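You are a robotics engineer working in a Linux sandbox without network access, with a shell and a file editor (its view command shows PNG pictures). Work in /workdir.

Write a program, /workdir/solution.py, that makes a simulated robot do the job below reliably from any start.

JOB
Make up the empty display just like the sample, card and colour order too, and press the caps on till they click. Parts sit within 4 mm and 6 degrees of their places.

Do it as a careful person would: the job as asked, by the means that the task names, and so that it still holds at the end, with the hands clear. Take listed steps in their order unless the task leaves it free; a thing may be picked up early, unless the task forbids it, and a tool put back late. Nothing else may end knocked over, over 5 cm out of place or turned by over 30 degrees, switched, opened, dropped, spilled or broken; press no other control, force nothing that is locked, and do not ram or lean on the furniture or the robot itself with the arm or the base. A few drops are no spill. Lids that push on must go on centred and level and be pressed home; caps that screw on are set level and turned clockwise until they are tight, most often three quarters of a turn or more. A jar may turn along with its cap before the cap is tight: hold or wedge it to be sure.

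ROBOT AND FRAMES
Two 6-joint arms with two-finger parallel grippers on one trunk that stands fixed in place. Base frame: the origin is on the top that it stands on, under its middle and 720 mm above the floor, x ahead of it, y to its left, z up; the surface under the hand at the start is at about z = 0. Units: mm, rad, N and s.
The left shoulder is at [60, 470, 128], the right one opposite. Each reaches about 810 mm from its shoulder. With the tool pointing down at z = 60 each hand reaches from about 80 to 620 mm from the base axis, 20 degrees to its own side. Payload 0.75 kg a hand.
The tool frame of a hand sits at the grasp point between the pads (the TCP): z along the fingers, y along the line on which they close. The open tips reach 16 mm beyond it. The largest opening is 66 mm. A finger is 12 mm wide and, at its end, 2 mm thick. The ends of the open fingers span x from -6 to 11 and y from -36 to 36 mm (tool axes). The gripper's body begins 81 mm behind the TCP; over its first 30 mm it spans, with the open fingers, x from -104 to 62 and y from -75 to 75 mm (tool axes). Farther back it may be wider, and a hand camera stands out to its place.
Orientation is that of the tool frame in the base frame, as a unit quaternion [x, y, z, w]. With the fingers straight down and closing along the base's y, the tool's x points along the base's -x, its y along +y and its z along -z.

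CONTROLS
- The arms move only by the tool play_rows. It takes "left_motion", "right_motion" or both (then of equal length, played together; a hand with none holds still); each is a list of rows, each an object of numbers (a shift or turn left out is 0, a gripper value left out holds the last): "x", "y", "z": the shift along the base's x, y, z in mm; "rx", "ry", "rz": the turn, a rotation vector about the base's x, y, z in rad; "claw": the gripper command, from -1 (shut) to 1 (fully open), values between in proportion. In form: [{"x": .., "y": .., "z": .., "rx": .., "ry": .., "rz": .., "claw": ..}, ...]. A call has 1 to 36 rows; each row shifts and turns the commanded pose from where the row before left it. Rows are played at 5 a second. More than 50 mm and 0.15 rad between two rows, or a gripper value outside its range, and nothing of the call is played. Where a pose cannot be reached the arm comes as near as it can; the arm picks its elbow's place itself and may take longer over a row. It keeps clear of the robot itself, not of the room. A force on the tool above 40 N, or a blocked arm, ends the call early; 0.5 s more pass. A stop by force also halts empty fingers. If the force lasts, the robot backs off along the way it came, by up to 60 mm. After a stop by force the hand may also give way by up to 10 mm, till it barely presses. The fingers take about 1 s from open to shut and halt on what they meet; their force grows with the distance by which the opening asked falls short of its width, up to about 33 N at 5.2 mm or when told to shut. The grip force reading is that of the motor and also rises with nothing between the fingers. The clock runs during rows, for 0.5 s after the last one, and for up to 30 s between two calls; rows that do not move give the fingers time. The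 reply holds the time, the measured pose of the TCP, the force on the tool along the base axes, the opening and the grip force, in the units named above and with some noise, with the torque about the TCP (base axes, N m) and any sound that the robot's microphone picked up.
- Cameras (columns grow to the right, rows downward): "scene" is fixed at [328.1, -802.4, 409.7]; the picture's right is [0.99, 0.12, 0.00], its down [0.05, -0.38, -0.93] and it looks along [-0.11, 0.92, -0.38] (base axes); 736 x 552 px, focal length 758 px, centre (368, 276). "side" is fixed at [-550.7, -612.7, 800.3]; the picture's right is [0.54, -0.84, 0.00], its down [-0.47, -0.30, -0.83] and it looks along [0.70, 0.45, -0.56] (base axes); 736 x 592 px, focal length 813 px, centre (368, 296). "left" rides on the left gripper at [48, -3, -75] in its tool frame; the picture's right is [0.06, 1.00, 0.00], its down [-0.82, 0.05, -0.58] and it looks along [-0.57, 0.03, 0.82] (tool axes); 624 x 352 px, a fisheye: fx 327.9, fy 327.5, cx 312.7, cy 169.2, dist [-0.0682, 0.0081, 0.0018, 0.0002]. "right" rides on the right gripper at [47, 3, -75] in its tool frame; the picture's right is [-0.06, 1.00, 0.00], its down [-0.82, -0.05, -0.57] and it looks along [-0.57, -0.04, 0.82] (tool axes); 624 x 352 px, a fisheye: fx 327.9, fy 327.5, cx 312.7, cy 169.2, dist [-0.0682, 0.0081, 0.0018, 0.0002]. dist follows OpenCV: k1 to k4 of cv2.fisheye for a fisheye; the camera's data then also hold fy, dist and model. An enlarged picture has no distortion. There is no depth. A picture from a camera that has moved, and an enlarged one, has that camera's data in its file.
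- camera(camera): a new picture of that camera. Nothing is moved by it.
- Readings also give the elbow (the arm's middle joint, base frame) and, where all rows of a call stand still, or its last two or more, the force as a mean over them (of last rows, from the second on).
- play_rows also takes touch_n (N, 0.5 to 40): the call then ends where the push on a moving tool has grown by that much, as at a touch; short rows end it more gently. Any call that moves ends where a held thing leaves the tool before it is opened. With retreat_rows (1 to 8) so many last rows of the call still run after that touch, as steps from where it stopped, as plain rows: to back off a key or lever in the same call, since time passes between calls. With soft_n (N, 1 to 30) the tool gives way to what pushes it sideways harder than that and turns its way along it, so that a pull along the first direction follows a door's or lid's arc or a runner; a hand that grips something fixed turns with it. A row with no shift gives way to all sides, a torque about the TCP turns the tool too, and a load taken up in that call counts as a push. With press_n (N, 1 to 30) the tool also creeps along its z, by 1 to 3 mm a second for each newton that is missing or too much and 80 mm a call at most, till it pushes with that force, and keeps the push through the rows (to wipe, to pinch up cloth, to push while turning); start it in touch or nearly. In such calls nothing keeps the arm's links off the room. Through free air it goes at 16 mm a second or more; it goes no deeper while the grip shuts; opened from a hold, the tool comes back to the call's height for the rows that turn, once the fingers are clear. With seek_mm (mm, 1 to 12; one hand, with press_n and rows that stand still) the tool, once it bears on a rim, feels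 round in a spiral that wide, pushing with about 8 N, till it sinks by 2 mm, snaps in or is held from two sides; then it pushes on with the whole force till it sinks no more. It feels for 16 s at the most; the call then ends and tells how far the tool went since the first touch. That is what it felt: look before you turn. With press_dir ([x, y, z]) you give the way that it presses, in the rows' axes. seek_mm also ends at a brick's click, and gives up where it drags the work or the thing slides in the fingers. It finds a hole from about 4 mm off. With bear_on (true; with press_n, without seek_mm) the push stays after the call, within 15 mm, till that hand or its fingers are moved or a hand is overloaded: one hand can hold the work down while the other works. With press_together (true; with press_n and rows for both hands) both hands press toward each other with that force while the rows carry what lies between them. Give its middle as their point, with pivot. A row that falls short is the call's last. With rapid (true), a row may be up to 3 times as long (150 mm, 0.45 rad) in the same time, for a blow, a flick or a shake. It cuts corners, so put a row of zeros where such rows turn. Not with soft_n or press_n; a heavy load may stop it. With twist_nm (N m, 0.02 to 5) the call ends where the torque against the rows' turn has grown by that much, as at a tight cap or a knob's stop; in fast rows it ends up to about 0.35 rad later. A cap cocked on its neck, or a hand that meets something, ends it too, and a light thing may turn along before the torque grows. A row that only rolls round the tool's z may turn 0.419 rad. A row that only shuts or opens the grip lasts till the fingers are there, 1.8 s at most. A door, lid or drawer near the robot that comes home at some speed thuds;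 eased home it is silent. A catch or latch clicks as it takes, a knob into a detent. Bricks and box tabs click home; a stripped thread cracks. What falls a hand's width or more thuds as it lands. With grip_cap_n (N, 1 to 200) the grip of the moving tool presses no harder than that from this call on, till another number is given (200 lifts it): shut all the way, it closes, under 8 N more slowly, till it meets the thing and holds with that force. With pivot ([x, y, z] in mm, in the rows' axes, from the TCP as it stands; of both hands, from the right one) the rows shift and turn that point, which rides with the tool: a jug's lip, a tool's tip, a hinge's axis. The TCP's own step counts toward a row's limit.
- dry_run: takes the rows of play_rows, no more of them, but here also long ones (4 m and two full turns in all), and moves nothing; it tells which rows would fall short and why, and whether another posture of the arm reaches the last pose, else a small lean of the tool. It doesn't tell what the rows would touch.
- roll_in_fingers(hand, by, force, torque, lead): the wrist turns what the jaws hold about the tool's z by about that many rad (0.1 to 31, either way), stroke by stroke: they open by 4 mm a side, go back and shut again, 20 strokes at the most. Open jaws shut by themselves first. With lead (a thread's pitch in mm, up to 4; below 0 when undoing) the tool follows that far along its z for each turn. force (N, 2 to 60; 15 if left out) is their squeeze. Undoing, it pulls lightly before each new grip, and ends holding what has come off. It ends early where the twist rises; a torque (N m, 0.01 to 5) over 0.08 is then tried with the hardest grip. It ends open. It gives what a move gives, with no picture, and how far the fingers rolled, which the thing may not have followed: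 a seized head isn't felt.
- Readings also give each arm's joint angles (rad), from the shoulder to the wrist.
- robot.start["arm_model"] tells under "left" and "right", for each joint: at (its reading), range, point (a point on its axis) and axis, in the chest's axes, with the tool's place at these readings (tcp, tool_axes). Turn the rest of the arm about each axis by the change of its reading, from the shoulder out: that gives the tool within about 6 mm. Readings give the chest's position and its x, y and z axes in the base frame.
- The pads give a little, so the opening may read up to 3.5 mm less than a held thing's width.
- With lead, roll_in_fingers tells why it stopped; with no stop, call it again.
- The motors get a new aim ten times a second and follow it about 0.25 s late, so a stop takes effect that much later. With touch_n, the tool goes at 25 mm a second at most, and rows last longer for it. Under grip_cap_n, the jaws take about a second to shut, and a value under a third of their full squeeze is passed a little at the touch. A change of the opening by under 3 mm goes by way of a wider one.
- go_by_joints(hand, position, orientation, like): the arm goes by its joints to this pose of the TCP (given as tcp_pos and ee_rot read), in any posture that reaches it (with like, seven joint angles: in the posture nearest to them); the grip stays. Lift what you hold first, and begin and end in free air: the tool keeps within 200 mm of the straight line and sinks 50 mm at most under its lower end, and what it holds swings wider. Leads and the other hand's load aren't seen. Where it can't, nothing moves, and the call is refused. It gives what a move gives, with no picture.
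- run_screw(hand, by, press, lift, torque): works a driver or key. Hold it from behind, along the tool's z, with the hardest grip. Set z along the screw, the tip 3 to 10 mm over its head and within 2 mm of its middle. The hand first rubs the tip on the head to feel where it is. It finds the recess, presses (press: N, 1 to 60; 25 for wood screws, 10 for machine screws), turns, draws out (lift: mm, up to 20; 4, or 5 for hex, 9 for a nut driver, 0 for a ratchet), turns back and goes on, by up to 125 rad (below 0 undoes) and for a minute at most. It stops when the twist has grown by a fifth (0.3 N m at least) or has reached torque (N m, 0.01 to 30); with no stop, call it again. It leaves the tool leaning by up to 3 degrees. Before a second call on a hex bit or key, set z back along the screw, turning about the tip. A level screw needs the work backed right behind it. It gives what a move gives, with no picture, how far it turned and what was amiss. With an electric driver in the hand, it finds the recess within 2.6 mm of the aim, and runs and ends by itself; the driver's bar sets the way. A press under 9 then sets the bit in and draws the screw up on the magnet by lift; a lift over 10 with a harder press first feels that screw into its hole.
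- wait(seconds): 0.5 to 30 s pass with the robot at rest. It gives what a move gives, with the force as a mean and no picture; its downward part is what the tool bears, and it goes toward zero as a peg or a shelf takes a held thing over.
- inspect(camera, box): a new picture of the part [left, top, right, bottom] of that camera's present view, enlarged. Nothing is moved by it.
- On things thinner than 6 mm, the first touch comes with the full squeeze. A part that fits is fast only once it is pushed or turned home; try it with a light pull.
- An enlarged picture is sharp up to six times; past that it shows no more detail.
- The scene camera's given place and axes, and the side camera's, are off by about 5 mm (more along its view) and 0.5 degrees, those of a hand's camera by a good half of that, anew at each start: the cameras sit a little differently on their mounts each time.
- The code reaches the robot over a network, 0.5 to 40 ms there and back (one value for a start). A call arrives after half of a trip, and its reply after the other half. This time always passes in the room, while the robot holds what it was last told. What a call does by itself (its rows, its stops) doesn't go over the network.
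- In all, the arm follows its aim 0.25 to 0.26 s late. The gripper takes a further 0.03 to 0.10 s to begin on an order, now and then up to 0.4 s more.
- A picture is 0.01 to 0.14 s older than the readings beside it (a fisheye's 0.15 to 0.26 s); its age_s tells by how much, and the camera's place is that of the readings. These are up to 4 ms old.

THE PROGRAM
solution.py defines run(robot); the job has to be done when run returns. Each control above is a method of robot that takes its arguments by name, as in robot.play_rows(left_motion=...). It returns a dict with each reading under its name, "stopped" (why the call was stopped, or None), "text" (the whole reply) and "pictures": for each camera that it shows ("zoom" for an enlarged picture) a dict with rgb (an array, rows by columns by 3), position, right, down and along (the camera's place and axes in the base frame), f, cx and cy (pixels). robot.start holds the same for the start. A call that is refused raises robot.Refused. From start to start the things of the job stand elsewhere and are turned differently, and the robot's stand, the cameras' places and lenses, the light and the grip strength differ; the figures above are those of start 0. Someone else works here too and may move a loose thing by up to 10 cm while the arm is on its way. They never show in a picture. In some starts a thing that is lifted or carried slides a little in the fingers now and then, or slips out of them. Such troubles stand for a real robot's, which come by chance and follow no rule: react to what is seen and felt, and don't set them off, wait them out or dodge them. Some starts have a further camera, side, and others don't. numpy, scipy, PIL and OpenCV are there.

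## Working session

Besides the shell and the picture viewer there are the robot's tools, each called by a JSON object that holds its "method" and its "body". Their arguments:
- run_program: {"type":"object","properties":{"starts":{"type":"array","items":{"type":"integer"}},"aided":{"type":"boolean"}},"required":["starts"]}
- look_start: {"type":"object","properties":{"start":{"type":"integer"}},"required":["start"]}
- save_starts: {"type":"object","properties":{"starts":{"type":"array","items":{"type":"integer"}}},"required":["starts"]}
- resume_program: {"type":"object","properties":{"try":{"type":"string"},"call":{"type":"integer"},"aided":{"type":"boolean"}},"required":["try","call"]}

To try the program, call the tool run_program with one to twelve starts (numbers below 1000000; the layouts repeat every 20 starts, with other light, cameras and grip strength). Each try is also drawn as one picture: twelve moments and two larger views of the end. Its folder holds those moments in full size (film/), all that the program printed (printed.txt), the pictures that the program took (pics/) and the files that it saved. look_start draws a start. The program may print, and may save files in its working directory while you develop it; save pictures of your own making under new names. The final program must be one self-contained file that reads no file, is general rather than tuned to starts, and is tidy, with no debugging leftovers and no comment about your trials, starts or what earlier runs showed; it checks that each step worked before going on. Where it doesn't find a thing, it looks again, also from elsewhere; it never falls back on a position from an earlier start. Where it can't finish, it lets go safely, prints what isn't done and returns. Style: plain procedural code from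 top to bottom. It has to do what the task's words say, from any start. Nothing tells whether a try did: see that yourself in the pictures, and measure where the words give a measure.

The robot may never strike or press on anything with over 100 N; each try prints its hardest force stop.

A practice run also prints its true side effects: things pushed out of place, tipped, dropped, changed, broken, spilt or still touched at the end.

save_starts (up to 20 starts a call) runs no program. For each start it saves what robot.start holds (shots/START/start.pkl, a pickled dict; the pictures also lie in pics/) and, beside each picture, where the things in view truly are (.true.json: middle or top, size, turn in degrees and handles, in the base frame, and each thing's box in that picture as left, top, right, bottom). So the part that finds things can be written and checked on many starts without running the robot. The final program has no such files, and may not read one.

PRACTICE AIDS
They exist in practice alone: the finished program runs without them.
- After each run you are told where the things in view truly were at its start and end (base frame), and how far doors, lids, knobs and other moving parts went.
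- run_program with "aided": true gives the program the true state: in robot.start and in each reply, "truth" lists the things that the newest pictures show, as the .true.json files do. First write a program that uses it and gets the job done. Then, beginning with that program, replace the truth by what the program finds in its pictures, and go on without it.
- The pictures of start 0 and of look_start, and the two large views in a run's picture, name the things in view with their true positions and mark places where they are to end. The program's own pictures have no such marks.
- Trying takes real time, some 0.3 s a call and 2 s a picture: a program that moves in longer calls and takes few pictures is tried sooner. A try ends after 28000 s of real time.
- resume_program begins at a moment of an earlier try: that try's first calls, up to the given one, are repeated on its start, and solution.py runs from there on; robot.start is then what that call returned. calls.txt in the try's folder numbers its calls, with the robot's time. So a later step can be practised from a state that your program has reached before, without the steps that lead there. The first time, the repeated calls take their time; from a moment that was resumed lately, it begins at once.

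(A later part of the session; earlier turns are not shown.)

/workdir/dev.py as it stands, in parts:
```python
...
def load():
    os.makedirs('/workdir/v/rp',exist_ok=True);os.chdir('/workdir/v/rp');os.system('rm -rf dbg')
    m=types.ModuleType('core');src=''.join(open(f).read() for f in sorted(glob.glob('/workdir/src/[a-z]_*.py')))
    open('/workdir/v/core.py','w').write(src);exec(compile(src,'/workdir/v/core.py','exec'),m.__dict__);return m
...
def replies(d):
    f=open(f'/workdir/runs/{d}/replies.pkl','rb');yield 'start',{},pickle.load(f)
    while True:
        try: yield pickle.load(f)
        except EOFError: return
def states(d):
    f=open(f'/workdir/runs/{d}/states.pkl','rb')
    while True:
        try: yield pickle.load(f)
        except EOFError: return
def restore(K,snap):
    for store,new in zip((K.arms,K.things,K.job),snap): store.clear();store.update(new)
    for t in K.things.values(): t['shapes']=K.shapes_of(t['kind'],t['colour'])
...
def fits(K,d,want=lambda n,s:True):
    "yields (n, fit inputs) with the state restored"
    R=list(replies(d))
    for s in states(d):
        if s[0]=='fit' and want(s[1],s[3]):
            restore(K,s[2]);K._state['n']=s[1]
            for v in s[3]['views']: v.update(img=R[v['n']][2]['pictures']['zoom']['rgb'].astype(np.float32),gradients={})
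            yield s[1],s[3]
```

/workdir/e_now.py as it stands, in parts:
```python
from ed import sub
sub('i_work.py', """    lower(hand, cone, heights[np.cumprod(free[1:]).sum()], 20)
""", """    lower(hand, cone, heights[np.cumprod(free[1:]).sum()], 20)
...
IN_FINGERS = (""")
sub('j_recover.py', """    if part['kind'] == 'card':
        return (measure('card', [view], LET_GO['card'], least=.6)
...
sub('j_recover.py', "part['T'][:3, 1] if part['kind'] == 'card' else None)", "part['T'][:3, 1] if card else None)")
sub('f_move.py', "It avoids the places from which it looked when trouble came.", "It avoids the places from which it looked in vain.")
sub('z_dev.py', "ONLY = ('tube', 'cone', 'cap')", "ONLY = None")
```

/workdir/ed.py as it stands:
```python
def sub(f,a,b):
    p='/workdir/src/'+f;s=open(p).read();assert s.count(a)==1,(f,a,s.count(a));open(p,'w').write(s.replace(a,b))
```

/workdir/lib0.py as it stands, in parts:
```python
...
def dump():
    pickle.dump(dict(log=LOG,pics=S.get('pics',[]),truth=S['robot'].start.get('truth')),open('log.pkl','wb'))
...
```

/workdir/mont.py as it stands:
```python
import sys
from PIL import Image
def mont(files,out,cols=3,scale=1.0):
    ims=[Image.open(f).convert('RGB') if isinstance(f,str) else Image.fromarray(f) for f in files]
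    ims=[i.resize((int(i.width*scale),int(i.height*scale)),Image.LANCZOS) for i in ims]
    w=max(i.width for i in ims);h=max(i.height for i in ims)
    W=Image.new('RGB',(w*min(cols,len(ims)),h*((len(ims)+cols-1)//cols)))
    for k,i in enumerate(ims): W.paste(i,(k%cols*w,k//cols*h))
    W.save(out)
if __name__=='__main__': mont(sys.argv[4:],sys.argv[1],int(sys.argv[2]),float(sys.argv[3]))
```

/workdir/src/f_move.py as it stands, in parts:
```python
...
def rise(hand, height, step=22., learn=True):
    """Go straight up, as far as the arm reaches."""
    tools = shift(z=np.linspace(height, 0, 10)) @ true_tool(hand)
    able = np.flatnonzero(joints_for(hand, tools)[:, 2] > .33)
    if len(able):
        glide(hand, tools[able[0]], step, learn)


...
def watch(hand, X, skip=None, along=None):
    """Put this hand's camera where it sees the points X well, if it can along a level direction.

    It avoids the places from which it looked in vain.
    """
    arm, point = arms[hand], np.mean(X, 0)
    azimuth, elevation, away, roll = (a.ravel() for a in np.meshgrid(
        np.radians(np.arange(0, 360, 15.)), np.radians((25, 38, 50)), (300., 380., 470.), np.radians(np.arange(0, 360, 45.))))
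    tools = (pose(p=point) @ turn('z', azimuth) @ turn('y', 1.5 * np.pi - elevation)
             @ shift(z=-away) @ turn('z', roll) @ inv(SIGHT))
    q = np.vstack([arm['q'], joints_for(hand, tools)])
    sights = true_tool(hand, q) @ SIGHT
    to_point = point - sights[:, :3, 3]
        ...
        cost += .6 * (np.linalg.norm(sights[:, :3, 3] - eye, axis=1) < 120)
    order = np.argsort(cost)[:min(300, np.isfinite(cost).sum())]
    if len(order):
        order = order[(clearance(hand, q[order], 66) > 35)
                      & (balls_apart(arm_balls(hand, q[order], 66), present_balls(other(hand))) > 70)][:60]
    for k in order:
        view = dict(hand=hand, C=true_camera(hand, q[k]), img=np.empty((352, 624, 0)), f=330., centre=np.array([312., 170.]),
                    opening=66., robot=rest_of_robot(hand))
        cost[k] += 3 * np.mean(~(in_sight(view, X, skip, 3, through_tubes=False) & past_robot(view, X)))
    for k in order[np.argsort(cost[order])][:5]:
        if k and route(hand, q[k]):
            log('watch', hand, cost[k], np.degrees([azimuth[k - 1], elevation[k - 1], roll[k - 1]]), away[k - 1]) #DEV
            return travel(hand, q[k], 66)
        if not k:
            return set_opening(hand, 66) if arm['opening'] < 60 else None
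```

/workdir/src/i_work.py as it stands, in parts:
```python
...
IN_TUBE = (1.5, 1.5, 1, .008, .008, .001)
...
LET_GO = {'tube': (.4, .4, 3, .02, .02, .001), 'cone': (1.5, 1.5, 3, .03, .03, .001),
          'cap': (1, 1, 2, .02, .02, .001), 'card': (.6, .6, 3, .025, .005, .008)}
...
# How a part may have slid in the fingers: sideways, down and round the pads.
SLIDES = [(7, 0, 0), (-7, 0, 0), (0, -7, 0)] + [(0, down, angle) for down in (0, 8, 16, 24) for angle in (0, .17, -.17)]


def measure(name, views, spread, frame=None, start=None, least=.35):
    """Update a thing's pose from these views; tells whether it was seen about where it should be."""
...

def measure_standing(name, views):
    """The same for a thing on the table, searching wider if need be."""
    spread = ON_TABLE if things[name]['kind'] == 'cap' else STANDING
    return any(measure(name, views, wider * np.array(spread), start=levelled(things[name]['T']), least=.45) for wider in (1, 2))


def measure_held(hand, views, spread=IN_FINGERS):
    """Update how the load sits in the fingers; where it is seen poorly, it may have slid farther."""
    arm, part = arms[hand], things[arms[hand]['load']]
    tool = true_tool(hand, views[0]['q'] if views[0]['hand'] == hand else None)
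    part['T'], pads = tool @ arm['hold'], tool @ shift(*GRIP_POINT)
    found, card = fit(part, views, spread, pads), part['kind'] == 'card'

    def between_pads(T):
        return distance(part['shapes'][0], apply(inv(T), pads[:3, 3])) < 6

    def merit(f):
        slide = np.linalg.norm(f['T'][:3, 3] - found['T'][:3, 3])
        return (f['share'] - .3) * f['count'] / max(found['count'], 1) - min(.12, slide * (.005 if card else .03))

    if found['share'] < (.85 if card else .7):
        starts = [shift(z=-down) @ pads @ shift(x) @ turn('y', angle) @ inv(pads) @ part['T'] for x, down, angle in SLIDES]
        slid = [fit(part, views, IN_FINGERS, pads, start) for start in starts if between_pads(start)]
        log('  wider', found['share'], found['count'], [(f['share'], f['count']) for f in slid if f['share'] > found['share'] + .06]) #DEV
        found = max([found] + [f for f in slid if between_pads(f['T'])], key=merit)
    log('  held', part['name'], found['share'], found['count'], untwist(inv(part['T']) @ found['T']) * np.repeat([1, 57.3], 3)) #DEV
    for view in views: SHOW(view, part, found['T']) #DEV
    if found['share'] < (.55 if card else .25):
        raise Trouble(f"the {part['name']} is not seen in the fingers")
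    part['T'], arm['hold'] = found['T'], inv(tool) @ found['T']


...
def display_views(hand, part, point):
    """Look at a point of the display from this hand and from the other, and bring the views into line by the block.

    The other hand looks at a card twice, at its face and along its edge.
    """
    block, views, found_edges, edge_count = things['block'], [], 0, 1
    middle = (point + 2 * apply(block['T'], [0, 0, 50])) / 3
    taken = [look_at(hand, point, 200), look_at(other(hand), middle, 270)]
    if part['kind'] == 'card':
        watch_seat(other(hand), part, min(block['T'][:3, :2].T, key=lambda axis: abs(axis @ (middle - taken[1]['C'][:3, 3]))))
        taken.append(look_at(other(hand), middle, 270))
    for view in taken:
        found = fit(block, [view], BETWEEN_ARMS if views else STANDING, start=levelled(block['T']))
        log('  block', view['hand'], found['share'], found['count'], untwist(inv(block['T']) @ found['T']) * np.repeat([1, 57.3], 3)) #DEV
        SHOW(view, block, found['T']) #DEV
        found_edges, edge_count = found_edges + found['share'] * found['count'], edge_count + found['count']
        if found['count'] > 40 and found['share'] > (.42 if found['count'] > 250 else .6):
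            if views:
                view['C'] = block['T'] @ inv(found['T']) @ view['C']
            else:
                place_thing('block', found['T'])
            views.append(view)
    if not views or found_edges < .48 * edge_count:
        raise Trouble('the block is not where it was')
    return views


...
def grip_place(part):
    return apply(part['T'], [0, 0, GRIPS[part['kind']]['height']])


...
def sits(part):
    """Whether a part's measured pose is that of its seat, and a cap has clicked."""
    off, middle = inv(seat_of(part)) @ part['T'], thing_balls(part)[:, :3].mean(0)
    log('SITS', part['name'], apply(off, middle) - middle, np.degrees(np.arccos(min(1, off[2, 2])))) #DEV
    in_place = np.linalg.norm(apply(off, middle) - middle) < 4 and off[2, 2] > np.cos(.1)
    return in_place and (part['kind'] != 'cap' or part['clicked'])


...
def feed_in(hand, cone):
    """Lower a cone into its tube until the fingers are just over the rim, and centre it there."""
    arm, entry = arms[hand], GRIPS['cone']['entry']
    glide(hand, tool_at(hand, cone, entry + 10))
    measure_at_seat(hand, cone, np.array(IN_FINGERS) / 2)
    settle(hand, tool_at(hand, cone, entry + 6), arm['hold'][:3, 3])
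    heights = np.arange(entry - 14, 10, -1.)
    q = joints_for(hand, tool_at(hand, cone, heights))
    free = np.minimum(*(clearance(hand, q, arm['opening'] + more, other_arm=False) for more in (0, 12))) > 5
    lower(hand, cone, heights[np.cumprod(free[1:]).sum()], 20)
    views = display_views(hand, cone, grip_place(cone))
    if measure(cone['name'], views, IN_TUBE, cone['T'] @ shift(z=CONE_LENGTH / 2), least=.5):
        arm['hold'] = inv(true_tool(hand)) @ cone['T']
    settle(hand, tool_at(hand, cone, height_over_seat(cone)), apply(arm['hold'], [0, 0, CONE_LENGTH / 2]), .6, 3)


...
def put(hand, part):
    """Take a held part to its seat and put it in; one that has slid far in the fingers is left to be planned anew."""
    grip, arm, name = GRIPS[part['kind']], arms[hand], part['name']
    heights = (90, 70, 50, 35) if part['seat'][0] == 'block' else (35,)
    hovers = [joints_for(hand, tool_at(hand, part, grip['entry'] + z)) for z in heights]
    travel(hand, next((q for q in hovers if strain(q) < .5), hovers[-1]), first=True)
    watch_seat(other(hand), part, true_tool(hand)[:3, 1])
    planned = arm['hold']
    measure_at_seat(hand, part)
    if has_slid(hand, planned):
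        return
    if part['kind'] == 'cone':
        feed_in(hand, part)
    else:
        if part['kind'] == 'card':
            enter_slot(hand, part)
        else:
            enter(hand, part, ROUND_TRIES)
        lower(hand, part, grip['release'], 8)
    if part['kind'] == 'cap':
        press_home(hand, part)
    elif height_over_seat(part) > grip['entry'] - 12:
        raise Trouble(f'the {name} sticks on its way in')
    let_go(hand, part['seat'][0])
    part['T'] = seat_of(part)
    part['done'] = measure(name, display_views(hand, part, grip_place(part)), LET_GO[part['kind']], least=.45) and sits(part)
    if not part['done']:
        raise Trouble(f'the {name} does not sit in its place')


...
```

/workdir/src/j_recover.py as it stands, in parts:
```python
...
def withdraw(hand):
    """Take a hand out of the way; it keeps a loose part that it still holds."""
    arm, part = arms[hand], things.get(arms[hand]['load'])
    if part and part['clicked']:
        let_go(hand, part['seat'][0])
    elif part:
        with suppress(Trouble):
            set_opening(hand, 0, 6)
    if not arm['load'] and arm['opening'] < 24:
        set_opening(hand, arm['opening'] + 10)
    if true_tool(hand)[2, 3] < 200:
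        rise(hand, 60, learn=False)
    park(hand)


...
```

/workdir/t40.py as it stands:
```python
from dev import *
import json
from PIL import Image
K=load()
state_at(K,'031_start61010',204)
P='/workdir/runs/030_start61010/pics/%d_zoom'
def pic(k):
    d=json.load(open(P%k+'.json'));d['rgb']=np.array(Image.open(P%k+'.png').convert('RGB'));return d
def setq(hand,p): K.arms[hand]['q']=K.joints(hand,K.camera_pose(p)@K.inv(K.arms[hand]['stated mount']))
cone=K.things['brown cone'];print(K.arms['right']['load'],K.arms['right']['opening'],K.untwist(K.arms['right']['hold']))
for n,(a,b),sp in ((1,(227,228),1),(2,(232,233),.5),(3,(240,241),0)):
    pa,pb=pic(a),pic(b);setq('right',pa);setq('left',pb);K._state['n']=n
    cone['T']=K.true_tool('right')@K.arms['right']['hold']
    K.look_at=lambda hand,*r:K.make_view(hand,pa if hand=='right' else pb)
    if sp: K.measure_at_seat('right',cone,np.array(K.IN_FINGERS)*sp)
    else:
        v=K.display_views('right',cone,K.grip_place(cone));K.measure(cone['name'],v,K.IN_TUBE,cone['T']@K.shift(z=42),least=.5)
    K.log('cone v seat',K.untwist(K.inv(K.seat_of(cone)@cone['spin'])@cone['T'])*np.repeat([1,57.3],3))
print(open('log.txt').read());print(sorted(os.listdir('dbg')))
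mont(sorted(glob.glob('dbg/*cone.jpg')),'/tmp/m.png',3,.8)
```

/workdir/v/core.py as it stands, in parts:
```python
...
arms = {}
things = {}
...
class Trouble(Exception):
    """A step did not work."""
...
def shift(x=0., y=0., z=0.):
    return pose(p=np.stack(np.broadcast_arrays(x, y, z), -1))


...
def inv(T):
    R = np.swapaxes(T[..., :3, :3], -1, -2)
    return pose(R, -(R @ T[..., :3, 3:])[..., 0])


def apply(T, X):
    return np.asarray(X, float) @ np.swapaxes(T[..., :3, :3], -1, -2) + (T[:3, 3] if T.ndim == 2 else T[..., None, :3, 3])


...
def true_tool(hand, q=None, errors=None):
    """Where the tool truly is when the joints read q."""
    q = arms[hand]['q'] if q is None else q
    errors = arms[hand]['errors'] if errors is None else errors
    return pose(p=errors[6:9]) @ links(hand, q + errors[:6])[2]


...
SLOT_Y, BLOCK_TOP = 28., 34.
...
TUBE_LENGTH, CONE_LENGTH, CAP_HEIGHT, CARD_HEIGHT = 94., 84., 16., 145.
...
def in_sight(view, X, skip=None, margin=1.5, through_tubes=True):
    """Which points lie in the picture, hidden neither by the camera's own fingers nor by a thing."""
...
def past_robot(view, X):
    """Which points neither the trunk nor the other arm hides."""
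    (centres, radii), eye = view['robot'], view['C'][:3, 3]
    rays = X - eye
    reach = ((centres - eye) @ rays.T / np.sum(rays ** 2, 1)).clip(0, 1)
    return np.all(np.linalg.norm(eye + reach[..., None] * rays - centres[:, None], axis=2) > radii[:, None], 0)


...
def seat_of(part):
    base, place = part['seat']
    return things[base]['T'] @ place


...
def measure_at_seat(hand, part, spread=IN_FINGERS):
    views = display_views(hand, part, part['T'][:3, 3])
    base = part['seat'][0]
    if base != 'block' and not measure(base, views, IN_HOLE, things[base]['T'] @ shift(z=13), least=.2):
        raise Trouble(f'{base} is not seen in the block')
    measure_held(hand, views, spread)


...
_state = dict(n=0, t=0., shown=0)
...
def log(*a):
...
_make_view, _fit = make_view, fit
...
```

View /tmp/m.png

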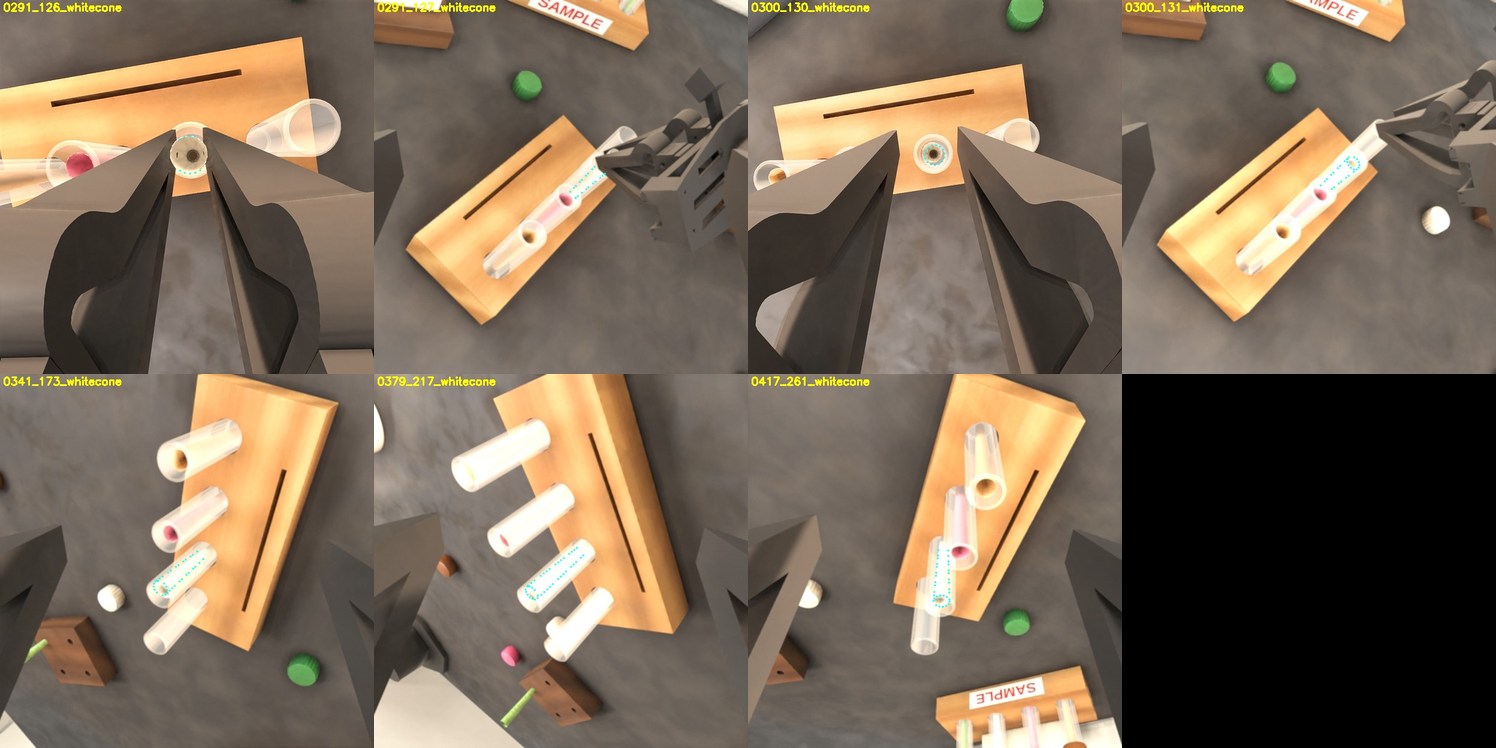

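```bash
cd /workdir && cat > t41.py <<'EOF'
import glob,re,collections,numpy as np
S=collections.defaultdict(list)
for f in sorted(glob.glob('runs/0[23][0-9]_*/log.txt')):
    if int(f[5:8])<25: continue
    L=[l for l in open(f) if 'settle' not in l and 'TEXT' not in l and 'TRUE' not in l]
    part=None;hand=None;own=None;stage=0
    for i,l in enumerate(L):
        m=re.match(r'\[(\d+) \S+\]\s+(.*)',l)
        if not m: continue
        n,t=m.groups()
        if t.startswith('PLAN'):
            part=re.match(r'PLAN (\D+?\d?) (?:inf|\d+\.\d+)',t).group(1);stage=0;bl=[]
        kind=part and [k for k in('tube','cone','cap','card') if k in part][0]
        if t.startswith('block'):
            w=t.split();bl.append((n,float(w[2]),int(w[3])))
        cur=[b for b in bl if b[0]==n] if part else []
        if t.startswith('held') and cur:
            w=re.search(r' (\d\.\d\d) (\d+) ',t);S[kind,'held'].append((float(w[1]),cur[0][2],cur[0][1],f[5:-8],n,part))
        if t.startswith('wider') and cur:
            w=re.search(r' (\d\.\d\d) (\d+) ',t);S[kind,'narrow'].append((float(w[1]),cur[0][2],cur[0][1],f[5:-8],n,part))
        if kind=='cone' and t.startswith('fit '+part) and cur:
            w=re.search(r' (\d\.\d\d) (\d+) ',t);S[kind,'in' if 'going in' in L[i-3] else 'after'].append((float(w[1]),cur[0][2],cur[0][1],f[5:-8],n,part))
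for k,v in sorted(S.items()):
    a=np.array([x[:3] for x in v]);print(k,len(v),'share pct',np.percentile(a[:,0],[0,1,5,25,50]).round(2),'own count<=40: %.2f  <=20: %.2f <=10 %.2f'%((a[:,1]<=40).mean(),(a[:,1]<=20).mean(),(a[:,1]<=10).mean()))
    for x in sorted(v)[:7]: print('    ',x)
EOF
python3 t41.py
```

```text
Traceback (most recent call last):
  File "/workdir/t41.py", line 20, in <module>
    w=re.search(r' (\d\.\d\d) (\d+) ',t);S[kind,'narrow'].append((float(w[1]),cur[0][2],cur[0][1],f[5:-8],n,part))
                                                                        ~^^^
TypeError: 'NoneType' object is not subscriptable
```

```bash
cd /workdir && sed -i "s/if t.startswith('wider') and cur:/if re.match(r'wider \\\\d\\\\.\\\\d\\\\d \\\\d+ ',t) and cur:/" t41.py && python3 t41.py
```

```text
('cap', 'held') 426 share pct [0.38 0.57 0.62 0.72 0.78] own count<=40: 0.00  <=20: 0.00 <=10 0.00
     (0.38, 240, 1.0, '025_start17111', '670', 'brown cap')
     (0.49, 120, 1.0, '025_start17111', '665', 'brown cap')
     (0.56, 79, 1.0, '026_start26131', '365', 'brown cap')
     (0.56, 229, 0.86, '025_start8102', '356', 'brown cap')
     (0.57, 155, 0.83, '029_start41111', '369', 'brown cap')
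     (0.58, 183, 0.92, '026_start23117', '456', 'green cap')
     (0.58, 309, 0.83, '027_start38108', '397', 'brown cap')
('cap', 'narrow') 57 share pct [0.51 0.52 0.55 0.61 0.66] own count<=40: 0.00  <=20: 0.00 <=10 0.00
     (0.51, 233, 0.97, '027_start37107', '344', 'brown cap')
     (0.53, 222, 0.88, '029_start47117', '358', 'brown cap')
     (0.53, 265, 0.83, '029_start45115', '468', 'green cap')
     (0.56, 303, 0.95, '029_start45115', '352', 'brown cap')
     (0.57, 155, 0.83, '029_start41111', '369', 'brown cap')
     (0.57, 196, 0.92, '027_start39109', '414', 'green cap')
     (0.57, 222, 0.91, '028_start29147', '413', 'white cap')
('card', 'held') 264 share pct [0.67 0.72 0.76 0.85 0.89] own count<=40: 0.08  <=20: 0.01 <=10 0.01
     (0.67, 38, 0.47, '025_start11105', '489', 'card')
     (0.72, 67, 0.7, '029_start50126', '565', 'card')
     (0.72, 70, 0.81, '025_start14108', '595', 'card')
     (0.72, 71, 0.82, '027_start36106', '506', 'card')
     (0.72, 85, 0.8, '027_start36106', '619', 'card')
     (0.73, 66, 0.67, '029_start29147', '629', 'card')
     (0.73, 112, 0.68, '029_start43113', '541', 'card')
('card', 'narrow') 61 share pct [0.37 0.46 0.58 0.71 0.77] own count<=40: 0.10  <=20: 0.02 <=10 0.02
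     (0.37, 98, 0.82, '027_start36106', '456', 'card')
     (0.52, 56, 0.43, '029_start49119', '521', 'card')
     (0.57, 45, 0.51, '027_start40110', '500', 'card')
     (0.58, 10, 1.0, '027_start36106', '601', 'card')
     (0.61, 116, 0.91, '029_start45115', '515', 'card')
     (0.62, 67, 0.7, '029_start50126', '565', 'card')
     (0.65, 47, 0.57, '027_start32102', '480', 'card')
('cone', 'after') 56 share pct [0.27 0.34 0.63 0.77 0.84] own count<=40: 0.00  <=20: 0.00 <=10 0.00
     (0.27, 307, 0.97, '031_start61010', '300', 'white cone')
     (0.39, 400, 0.93, '031_start60202', '262', 'pink cone')
     (0.59, 176, 0.93, '029_start49119', '277', 'pink cone')
     (0.64, 324, 0.79, '029_start36106', '331', 'white cone')
     (0.67, 358, 0.98, '031_start60202', '334', 'white cone')
     (0.7, 276, 0.91, '031_start60202', '365', 'green cone')
     (0.71, 324, 0.97, '031_start60202', '228', 'brown cone')
('cone', 'held') 432 share pct [0.46 0.56 0.7  0.8  0.88] own count<=40: 0.12  <=20: 0.03 <=10 0.02
     (0.46, 22, 1.0, '025_start16110', '225', 'brown cone')
     (0.5, 276, 0.96, '025_start13107', '305', 'green cone')
     (0.51, 0, 0.0, '028_start31101', '293', 'green cone')
     (0.55, 67, 0.81, '025_start7101', '273', 'white cone')
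     (0.55, 286, 0.97, '025_start13107', '301', 'green cone')
     (0.59, 297, 0.93, '031_start60202', '211', 'brown cone')
     (0.62, 183, 1.0, '026_start24118', '273', 'white cone')
('cone', 'in') 216 share pct [0.2  0.46 0.63 0.76 0.84] own count<=40: 0.01  <=20: 0.00 <=10 0.00
     (0.2, 403, 0.89, '028_start30100', '302', 'white cone')
     (0.35, 251, 0.79, '029_start36106', '325', 'white cone')
     (0.45, 323, 0.8, '027_start36106', '278', 'white cone')
     (0.54, 289, 0.94, '031_start60202', '328', 'white cone')
     (0.55, 343, 0.85, '027_start36106', '248', 'pink cone')
     (0.56, 25, 1.0, '029_start49119', '342', 'green cone')
     (0.56, 264, 0.92, '031_start60202', '256', 'pink cone')
('cone', 'narrow') 16 share pct [0.49 0.49 0.5  0.54 0.62] own count<=40: 0.38  <=20: 0.25 <=10 0.25
     (0.49, 0, 0.0, '027_start31101', '299', 'green cone')
     (0.51, 0, 0.0, '028_start31101', '293', 'green cone')
     (0.51, 331, 0.97, '031_start60202', '317', 'white cone')
     (0.53, 0, 0.0, '027_start31101', '295', 'green cone')
     (0.54, 0, 0.0, '028_start31101', '297', 'green cone')
     (0.57, 297, 0.93, '031_start60202', '211', 'brown cone')
     (0.58, 291, 0.94, '031_start60202', '347', 'green cone')
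('tube', 'held') 560 share pct [0.42 0.5  0.55 0.66 0.72] own count<=40: 0.00  <=20: 0.00 <=10 0.00
     (0.42, 332, 0.75, '031_start61010', '92', 'tube 2')
     (0.43, 317, 0.93, '025_start8102', '175', 'tube 3')
     (0.46, 225, 0.99, '026_start24118', '70', 'tube 1')
     (0.49, 142, 1.0, '026_start18112', '54', 'tube 1')
     (0.49, 210, 1.0, '027_start36106', '54', 'tube 1')
     (0.5, 218, 1.0, '025_start7101', '54', 'tube 1')
     (0.5, 252, 1.0, '026_start22116', '58', 'tube 1')
('tube', 'narrow') 125 share pct [0.41 0.43 0.52 0.59 0.64] own count<=40: 0.00  <=20: 0.00 <=10 0.00
     (0.41, 202, 0.96, '027_start38108', '217', 'tube 4')
     (0.42, 332, 0.75, '031_start61010', '92', 'tube 2')
     (0.48, 209, 0.99, '029_start36106', '54', 'tube 1')
     (0.49, 210, 1.0, '027_start36106', '54', 'tube 1')
     (0.49, 289, 1.0, '028_start20114', '136', 'tube 3')
     (0.5, 288, 1.0, '029_start44114', '98', 'tube 2')
     (0.52, 245, 1.0, '027_start37107', '174', 'tube 4')
```

```bash
cd /workdir && cat > t42.py <<'EOF'
"cone checks in the tube / after release: joint share and own-view-only share"
from dev import *
import copy
K=load();K.SHOW=lambda *a,**k:None
runs=sorted(os.path.basename(d) for d in glob.glob('/workdir/runs/0[23][0-9]_*') if os.path.exists(d+'/states.pkl') and os.path.basename(d)[:3] in('026','027','028','029','031'))
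out=[]
for d in runs[int(sys.argv[1])::2]:
    F=[s for s in states(d) if s[0]=='fit' and s[3]['name'].endswith('cone') and s[3]['by'].startswith(('measure/feed_in','measure/put'))]
    if not F: continue
    need={v['n'] for s in F for v in s[3]['views']}
    imgs={n:r['pictures']['zoom']['rgb'] for n,(name,k,r) in enumerate(replies(d)) if name=='inspect' and {n,n+1}&need}
    for _,n,snap,f in F:
        restore(K,snap);vs=f['views']
        ns=[n-1 if v['hand']==vs[0]['hand'] and len(vs)==2 else n for v in vs]
        vs=[dict(v,img=imgs[m].astype(np.float32),gradients={}) for v,m in zip(vs,ns)]
        th=K.things[f['name']]
        j=K._fit(th,vs,f['spread'],f['frame'],f['start']);o=K._fit(th,vs[:1],f['spread'],f['frame'],f['start'])
        mid=lambda T:K.apply(K.inv(K.seat_of(th))@T,[0,0,42])
        out.append((d,n,f['name'],f['by'].split('/')[1],len(vs),round(f['res']['share'],2),round(j['share'],2),round(o['share'],2),o['count'],mid(j['T']).round(1),mid(o['T']).round(1)))
pickle.dump(out,open('/tmp/t42_%s.pkl'%sys.argv[1],'wb'))
EOF
export OMP_NUM_THREADS=1 OPENBLAS_NUM_THREADS=1; (timeout 550 python3 t42.py 0 & timeout 550 python3 t42.py 1; wait); python3 - <<'EOF'
import pickle,numpy as np
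o=pickle.load(open('/tmp/t42_0.pkl','rb'))+pickle.load(open('/tmp/t42_1.pkl','rb'))
for by in('feed_in','put'):
    v=[x for x in o if x[3]==by];a=np.array([x[5:9] for x in v])
    print(by,len(v),'repro',np.abs(a[:,0]-a[:,1]).max(),'own share',np.percentile(a[:,2],[0,1,5,25,50]),'count',np.percentile(a[:,3],[0,1,5,25,50]))
    print(' dev',np.percentile([np.linalg.norm(x[9]-x[10]) for x in v],[50,90,99,100]))
    for x in sorted(v,key=lambda x:x[6])[:8]: print('   ',x)
    for x in sorted(v,key=lambda x:x[7])[:5]: print('  o',x)
EOF
```

```text
Traceback (most recent call last):
  File "<stdin>", line 5, in <module>
IndexError: too many indices for array: array is 1-dimensional, but 2 were indexed
```

```bash
cd /workdir && python3 - <<'EOF'
from dev import *
import collections
for d in('029_start36106','031_start61010','027_start36106'):
    print(collections.Counter(s[3]['by'] for s in states(d) if s[0]=='fit' and s[3]['name'].endswith('cone')))
    print([(s[1],[(v['hand'],v.get('n')) for v in s[3]['views']]) for s in states(d) if s[0]=='fit' and s[3]['name'].endswith('cone')][:6])
print(len(pickle.load(open('/tmp/t42_0.pkl','rb'))))
EOF
```

```text
Counter({'fit/measure/pick': 8, 'fit/measure_held/measure_held': 8, 'fit/measure/feed_in': 4, 'fit/measure/put': 4})
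[(222, [('left', 222)]), (225, [('left', 225)]), (236, [('left', 235), ('right', 236)]), (240, [('left', 239), ('right', 240)]), (249, [('left', 248), ('right', 249)]), (256, [('left', 255), ('right', 256)])]
Counter({'fit/measure_held/measure_held': 17, 'fit/measure/pick': 8, 'fit/measure/is_at': 5, 'fit/measure/feed_in': 4, 'fit/measure/put': 4})
[(193, [('right', 193)]), (196, [('right', 196)]), (206, [('left', 206)]), (210, [('left', 210)]), (218, [('right', 217), ('left', 218)]), (226, [('right', 225), ('left', 226)])]
Counter({'fit/measure/pick': 8, 'fit/measure_held/measure_held': 8, 'fit/measure/put': 4})
[(185, [('left', 185)]), (188, [('left', 188)]), (197, [('left', 196), ('right', 197)]), (201, [('left', 200), ('right', 201)]), (213, [('left', 212), ('right', 213)]), (216, [('left', 216)])]
0
```

```bash
cd /workdir && sed -i "s#(('measure/feed_in','measure/put'))#(('fit/measure/feed_in','fit/measure/put'))#; s#ns=\[n-1.*#ns=[v['n'] for v in vs]#; s#split('/')\[1\]#split('/')[2]#" t42.py && export OMP_NUM_THREADS=1 OPENBLAS_NUM_THREADS=1; (timeout 550 python3 t42.py 0 & timeout 550 python3 t42.py 1; wait); cat > t43.py <<'EOF'
import pickle,numpy as np
o=pickle.load(open('/tmp/t42_0.pkl','rb'))+pickle.load(open('/tmp/t42_1.pkl','rb'))
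for by in('feed_in','put'):
    v=[x for x in o if x[3]==by];a=np.array([x[5:9] for x in v])
    print(by,len(v),'repro',np.abs(a[:,0]-a[:,1]).max(),'own share',np.percentile(a[:,2],[0,1,5,25,50]),'count',np.percentile(a[:,3],[0,1,5,25,50]))
    print(' dev',np.percentile([np.linalg.norm(x[9]-x[10]) for x in v],[50,90,99,100]))
    f=lambda x:' '.join(map(str,x))
    for x in sorted(v,key=lambda x:x[6])[:7]: print('   ',f(x))
    for x in sorted(v,key=lambda x:x[7])[:5]: print('  o',f(x))
EOF
python3 t43.py
```

```text
feed_in 56 repro 0.0 own share [0.25   0.305  0.4275 0.6475 0.84  ] count [ 7.    9.75 15.75 23.5  29.  ]
 dev [0.2236068  0.73142896 1.29336763 1.52970585]
    029_start36106 325 white cone feed_in 2 0.35 0.35 0.59 17 [-0.5 -0.2 72.9] [-0.4 -0.2 73.1]
    031_start60202 328 white cone feed_in 2 0.54 0.54 0.57 37 [ 0.4  0.2 70.5] [ 0.9 -0.7 70.5]
    029_start49119 342 green cone feed_in 1 0.56 0.56 0.56 66 [ 0.6  0.6 70.5] [ 0.6  0.6 70.5]
    031_start60202 256 pink cone feed_in 2 0.56 0.56 0.46 37 [-0.1  0.3 70.5] [-0.2 -0.  70.1]
    031_start61010 291 white cone feed_in 2 0.58 0.58 0.65 17 [ 0.5 -2.1 68.6] [ 1.1 -1.6 68.6]
    029_start50126 304 white cone feed_in 2 0.62 0.62 0.71 7 [ 1.  -0.1 67.6] [ 0.3  0.1 67.5]
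    031_start60202 222 brown cone feed_in 2 0.63 0.63 0.35 34 [-0.3  0.4 72.9] [-0.3  0.5 73.1]
  o 029_start49119 228 brown cone feed_in 2 0.8 0.8 0.25 16 [ 0.4 -1.4 73.3] [ 1.5 -1.4 73.3]
  o 031_start60202 222 brown cone feed_in 2 0.63 0.63 0.35 34 [-0.3  0.4 72.9] [-0.3  0.5 73.1]
  o 029_start50126 237 brown cone feed_in 2 0.72 0.72 0.42 31 [ 0.1  0.3 72.6] [ 0.   0.3 72.7]
  o 029_start46116 311 green cone feed_in 2 0.85 0.85 0.43 28 [ 0.2  1.6 72.6] [-0.6  0.3 72.5]
  o 031_start60202 256 pink cone feed_in 2 0.56 0.56 0.46 37 [-0.1  0.3 70.5] [-0.2 -0.  70.1]
put 168 repro 0.0 own share [0.46   0.5201 0.56   0.6875 0.82  ] count [24.   24.   24.   28.75 33.  ]
 dev [0.75165746 1.72713585 2.40963466 2.42693222]
    028_start30100 302 white cone put 2 0.2 0.2 0.91 34 [-0.5 -1.5 41.5] [ 0.4  0.6 42.3]
    031_start61010 300 white cone put 2 0.27 0.27 0.65 26 [ 0.2 -0.3 42.3] [ 0.2 -0.3 42. ]
    031_start60202 262 pink cone put 2 0.39 0.39 0.58 33 [-0.  -0.1 42.4] [-0.1 -0.1 41.7]
    027_start36106 278 white cone put 2 0.45 0.45 0.6 25 [-0.9 -0.9 42.7] [ 0.8 -0.2 41.7]
    027_start36106 248 pink cone put 2 0.55 0.55 0.8 25 [-0.9 -0.5 42.6] [ 0.3 -0.  42.1]
    029_start49119 277 pink cone put 2 0.59 0.59 0.46 24 [-0.5 -0.3 43. ] [-0.1  0.1 41.9]
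    029_start36106 331 white cone put 2 0.64 0.64 0.6 25 [-0.4 -0.9 42.5] [-0.9 -0.7 42.2]
  o 029_start49119 277 pink cone put 2 0.59 0.59 0.46 24 [-0.5 -0.3 43. ] [-0.1  0.1 41.9]
  o 026_start24118 319 green cone put 2 0.84 0.84 0.5 26 [-0.1 -0.2 41.5] [-0.2 -0.1 41.9]
  o 026_start20114 308 green cone put 2 0.76 0.76 0.53 32 [-0.4  0.1 42.4] [-0.   0.  41.7]
  o 028_start20114 330 green cone put 2 0.65 0.65 0.53 32 [-1.7  0.5 42.2] [-1.   0.8 41.5]
  o 026_start20114 245 pink cone put 2 0.84 0.84 0.54 24 [-1.6  0.  42.4] [-1.   0.5 42. ]
```

```bash
cd /workdir && cat > /tmp/e.py <<'EOF'
import sys; sys.path.insert(0,'/workdir')
from ed import sub
sub('f_move.py', """    It avoids the places from which it looked in vain.
""", """    It avoids the places from which it looked in vain, and those from which a round part has other things behind it.
""")
sub('f_move.py', """        cost[k] += 3 * np.mean(~(in_sight(view, X, skip, 3, through_tubes=False) & past_robot(view, X)))
""", """        cost[k] += 3 * np.mean(~(in_sight(view, X, skip, 3, through_tubes=False) & past_robot(view, X)))
        if skip != 'card':
            rays = X - view['C'][:3, 3]
            behind = X + rays * ((BLOCK_TOP + 4 - X[:, 2:]) / rays[:, 2:]).clip(0, 1)
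            cost[k] += 1.5 * np.mean(~in_sight(view, behind, skip, 3, through_tubes=False))
""")
sub('i_work.py', """SLIDES = [(7, 0, 0), (-7, 0, 0), (0, -7, 0)] + [(0, down, angle) for down in (0, 8, 16, 24) for angle in (0, .17, -.17)]
""", """SLIDES = ([(7, 0, 0), (-7, 0, 0), (0, -7, 0), (0, 0, .34), (0, 0, -.34)]
          + [(0, down, angle) for down in (0, 8, 16, 24) for angle in (0, .17, -.17)])
""")
sub('i_work.py', """def measure_standing(name, views):""", """def confirm(name, views, spread, frame=None):
    \"\"\"The same from all the views or else from the first and nearest alone, since a pale part may not show in the others.\"\"\"
    return any(measure(name, chosen, spread, frame, least=.45) for chosen in (views, views[:1]))


def measure_standing(name, views):""")
sub('i_work.py', """    if found['share'] < (.55 if card else .25):""", """    if found['share'] < (.55 if part['kind'] in ('card', 'cone') else .25):""")
sub('i_work.py', """        if found['count'] > 40 and found['share'] >""", """        if found['count'] > (20 if part['kind'] == 'cone' else 40) and found['share'] >""")
sub('i_work.py', """    if measure(cone['name'], views, IN_TUBE, cone['T'] @ shift(z=CONE_LENGTH / 2), least=.5):
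        arm['hold'] = inv(true_tool(hand)) @ cone['T']
""", """    if not confirm(cone['name'], views, IN_TUBE, cone['T'] @ shift(z=CONE_LENGTH / 2)):
        raise Trouble(f"the {cone['name']} is not seen in its tube")
    arm['hold'] = inv(true_tool(hand)) @ cone['T']
""")
sub('i_work.py', """measure(name, display_views(hand, part, grip_place(part)), LET_GO[part['kind']], least=.45) and sits(part)""",
    """confirm(name, display_views(hand, part, grip_place(part)), LET_GO[part['kind']]) and sits(part)""")
sub('j_recover.py', "rise(hand, 60, learn=False)", "rise(hand, 80, learn=False)")
EOF
python3 /tmp/e.py && python3 build.py && sed -i "s/K.measure(cone\['name'\],v,K.IN_TUBE,cone\['T'\]@K.shift(z=42),least=.5)/K.log('confirm',K.confirm(cone['name'],v,K.IN_TUBE,cone['T']@K.shift(z=42)))/" t40.py && python3 - <<'EOF'
s=open('/workdir/t40.py').read()
s=s.replace("print(open('log.txt')","""pa,pb=pic(252),pic(253);setq('right',pa);setq('left',pb);K._state['n']=4;K.arms['right'].update(load=None,opening=21.6);cone['T']=K.seat_of(cone);cone['on']='tube 1'
K.log('empty tube',K.confirm(cone['name'],K.display_views('right',cone,K.grip_place(cone)),K.LET_GO['cone']))
print(open('log.txt')""")
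open('/workdir/t40.py','w').write(s)
EOF
export OMP_NUM_THREADS=1 OPENBLAS_NUM_THREADS=1; python3 t40.py
```

```text
1881 lines
brown cone 9.9 [-47.02  -0.19  67.85   2.19   1.47   0.8 ]Traceback (most recent call last):
  File "/workdir/t40.py", line 15, in <module>
    if sp: K.measure_at_seat('right',cone,np.array(K.IN_FINGERS)*sp)
           ~~~~~~~~~~~~~~~~~^^^^^^^^^^^^^^^^^^^^^^^^^^^^^^^^^^^^^^^^
  File "/workdir/v/core.py", line 1393, in measure_at_seat
    measure_held(hand, views, spread)
    ~~~~~~~~~~~~^^^^^^^^^^^^^^^^^^^^^
  File "/workdir/v/core.py", line 1869, in measure_held
    _measure_held(hand, views, spread)
    ~~~~~~~~~~~~~^^^^^^^^^^^^^^^^^^^^^
  File "/workdir/v/core.py", line 1343, in measure_held
    raise Trouble(f"the {part['name']} is not seen in the fingers")
core.Trouble: the brown cone is not seen in the fingers
```

```bash
cd /workdir && python3 - <<'EOF'
s=open('/workdir/t40.py').read()
s=s.replace("    if sp: K.measure_at_seat('right',cone,np.array(K.IN_FINGERS)*sp)\n","""    if sp:
        try: K.measure_at_seat('right',cone,np.array(K.IN_FINGERS)*sp)
        except K.Trouble as t: K.log(t)
""")
open('/workdir/t40.py','w').write(s)
EOF
export OMP_NUM_THREADS=1 OPENBLAS_NUM_THREADS=1; python3 t40.py | cut -c1-200
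```

```text
brown cone 9.9 [-47.02  -0.19  67.85   2.19   1.47   0.8 ]
[1 0s]   block right 0.72 29 [-1.74  0.14 -0.28 -0.1   0.02 -0.09]
[1 0s]   block left 0.84 464 [ 0.74 -1.93  0.55  0.17 -0.07 -0.04]
[1 0s]   fit tube 1 0.72 139 [ 0.06 -0.22 -0.07 -0.08 -0.61  0.  ]
[1 0s]   wider 0.69 113 ()
[1 0s]   held brown cone 0.69 113 [ 0.77 -0.26 -1.17  0.13 -0.49 -0.  ]
[1 0s] cone v seat [ -0.42  -2.37 128.78   1.12   0.46 -47.93]
[2 0s]   block right 0.75 32 [-0.51  0.04 -0.35 -0.    0.   -0.02]
[2 0s]   block left 0.84 440 [ 1.42 -1.43  0.94  0.12 -0.04  0.04]
[2 0s]   fit tube 1 0.60 122 [ 0.01 -0.16  0.04 -0.14 -0.07 -0.  ]
[2 0s]   wider 0.40 103 ()
[2 0s]   held brown cone 0.42 101 [ 0.16 -0.18 -0.39 -0.16 -0.06  0.  ]
[2 0s] the brown cone is not seen in the fingers
[2 0s] cone v seat [  0.65  -1.56 103.54   0.32  -0.19 -47.61]
[3 0s]   block right 0.81 42 [ 0.06  0.05  0.02  0.    0.01 -0.09]
[3 0s]   block left 0.83 403 [ 1.31 -1.18  0.77  0.17 -0.04  0.18]
[3 0s]   fit brown cone 0.27 86 [-0.45 -0.81 -0.11  0.1   0.01 -0.  ]
[3 0s]   fit brown cone 0.48 29 [-0.44 -0.8  -0.11  0.1   0.01 -0.  ]
[3 0s] confirm True
[3 0s] cone v seat [ 15.19  -0.08  26.91   5.64  -6.12 -47.52]
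[4 0s]   block right 0.89 106 [-0.6  -0.18  0.18  0.08 -0.   -0.09]
[4 0s]   block left 0.80 420 [ 1.77 -1.09  0.74  0.05 -0.    0.29]
[4 0s]   fit brown cone 0.13 94 [-0.68  0.56  0.5  -0.99 -1.42 -0.  ]
[4 0s]   fit brown cone 0.28 32 [ 0.13 -0.23 -0.18  0.61  0.33 -0.  ]
[4 0s] empty tube False

['0001_001_block.jpg', '0001_002_block.jpg', '0001_003_tube1.jpg', '0001_004_tube1.jpg', '0001_005_browncone.jpg', '0001_006_browncone.jpg', '0002_007_block.jpg', '0002_008_block.jpg', '0002_009_tube1
```

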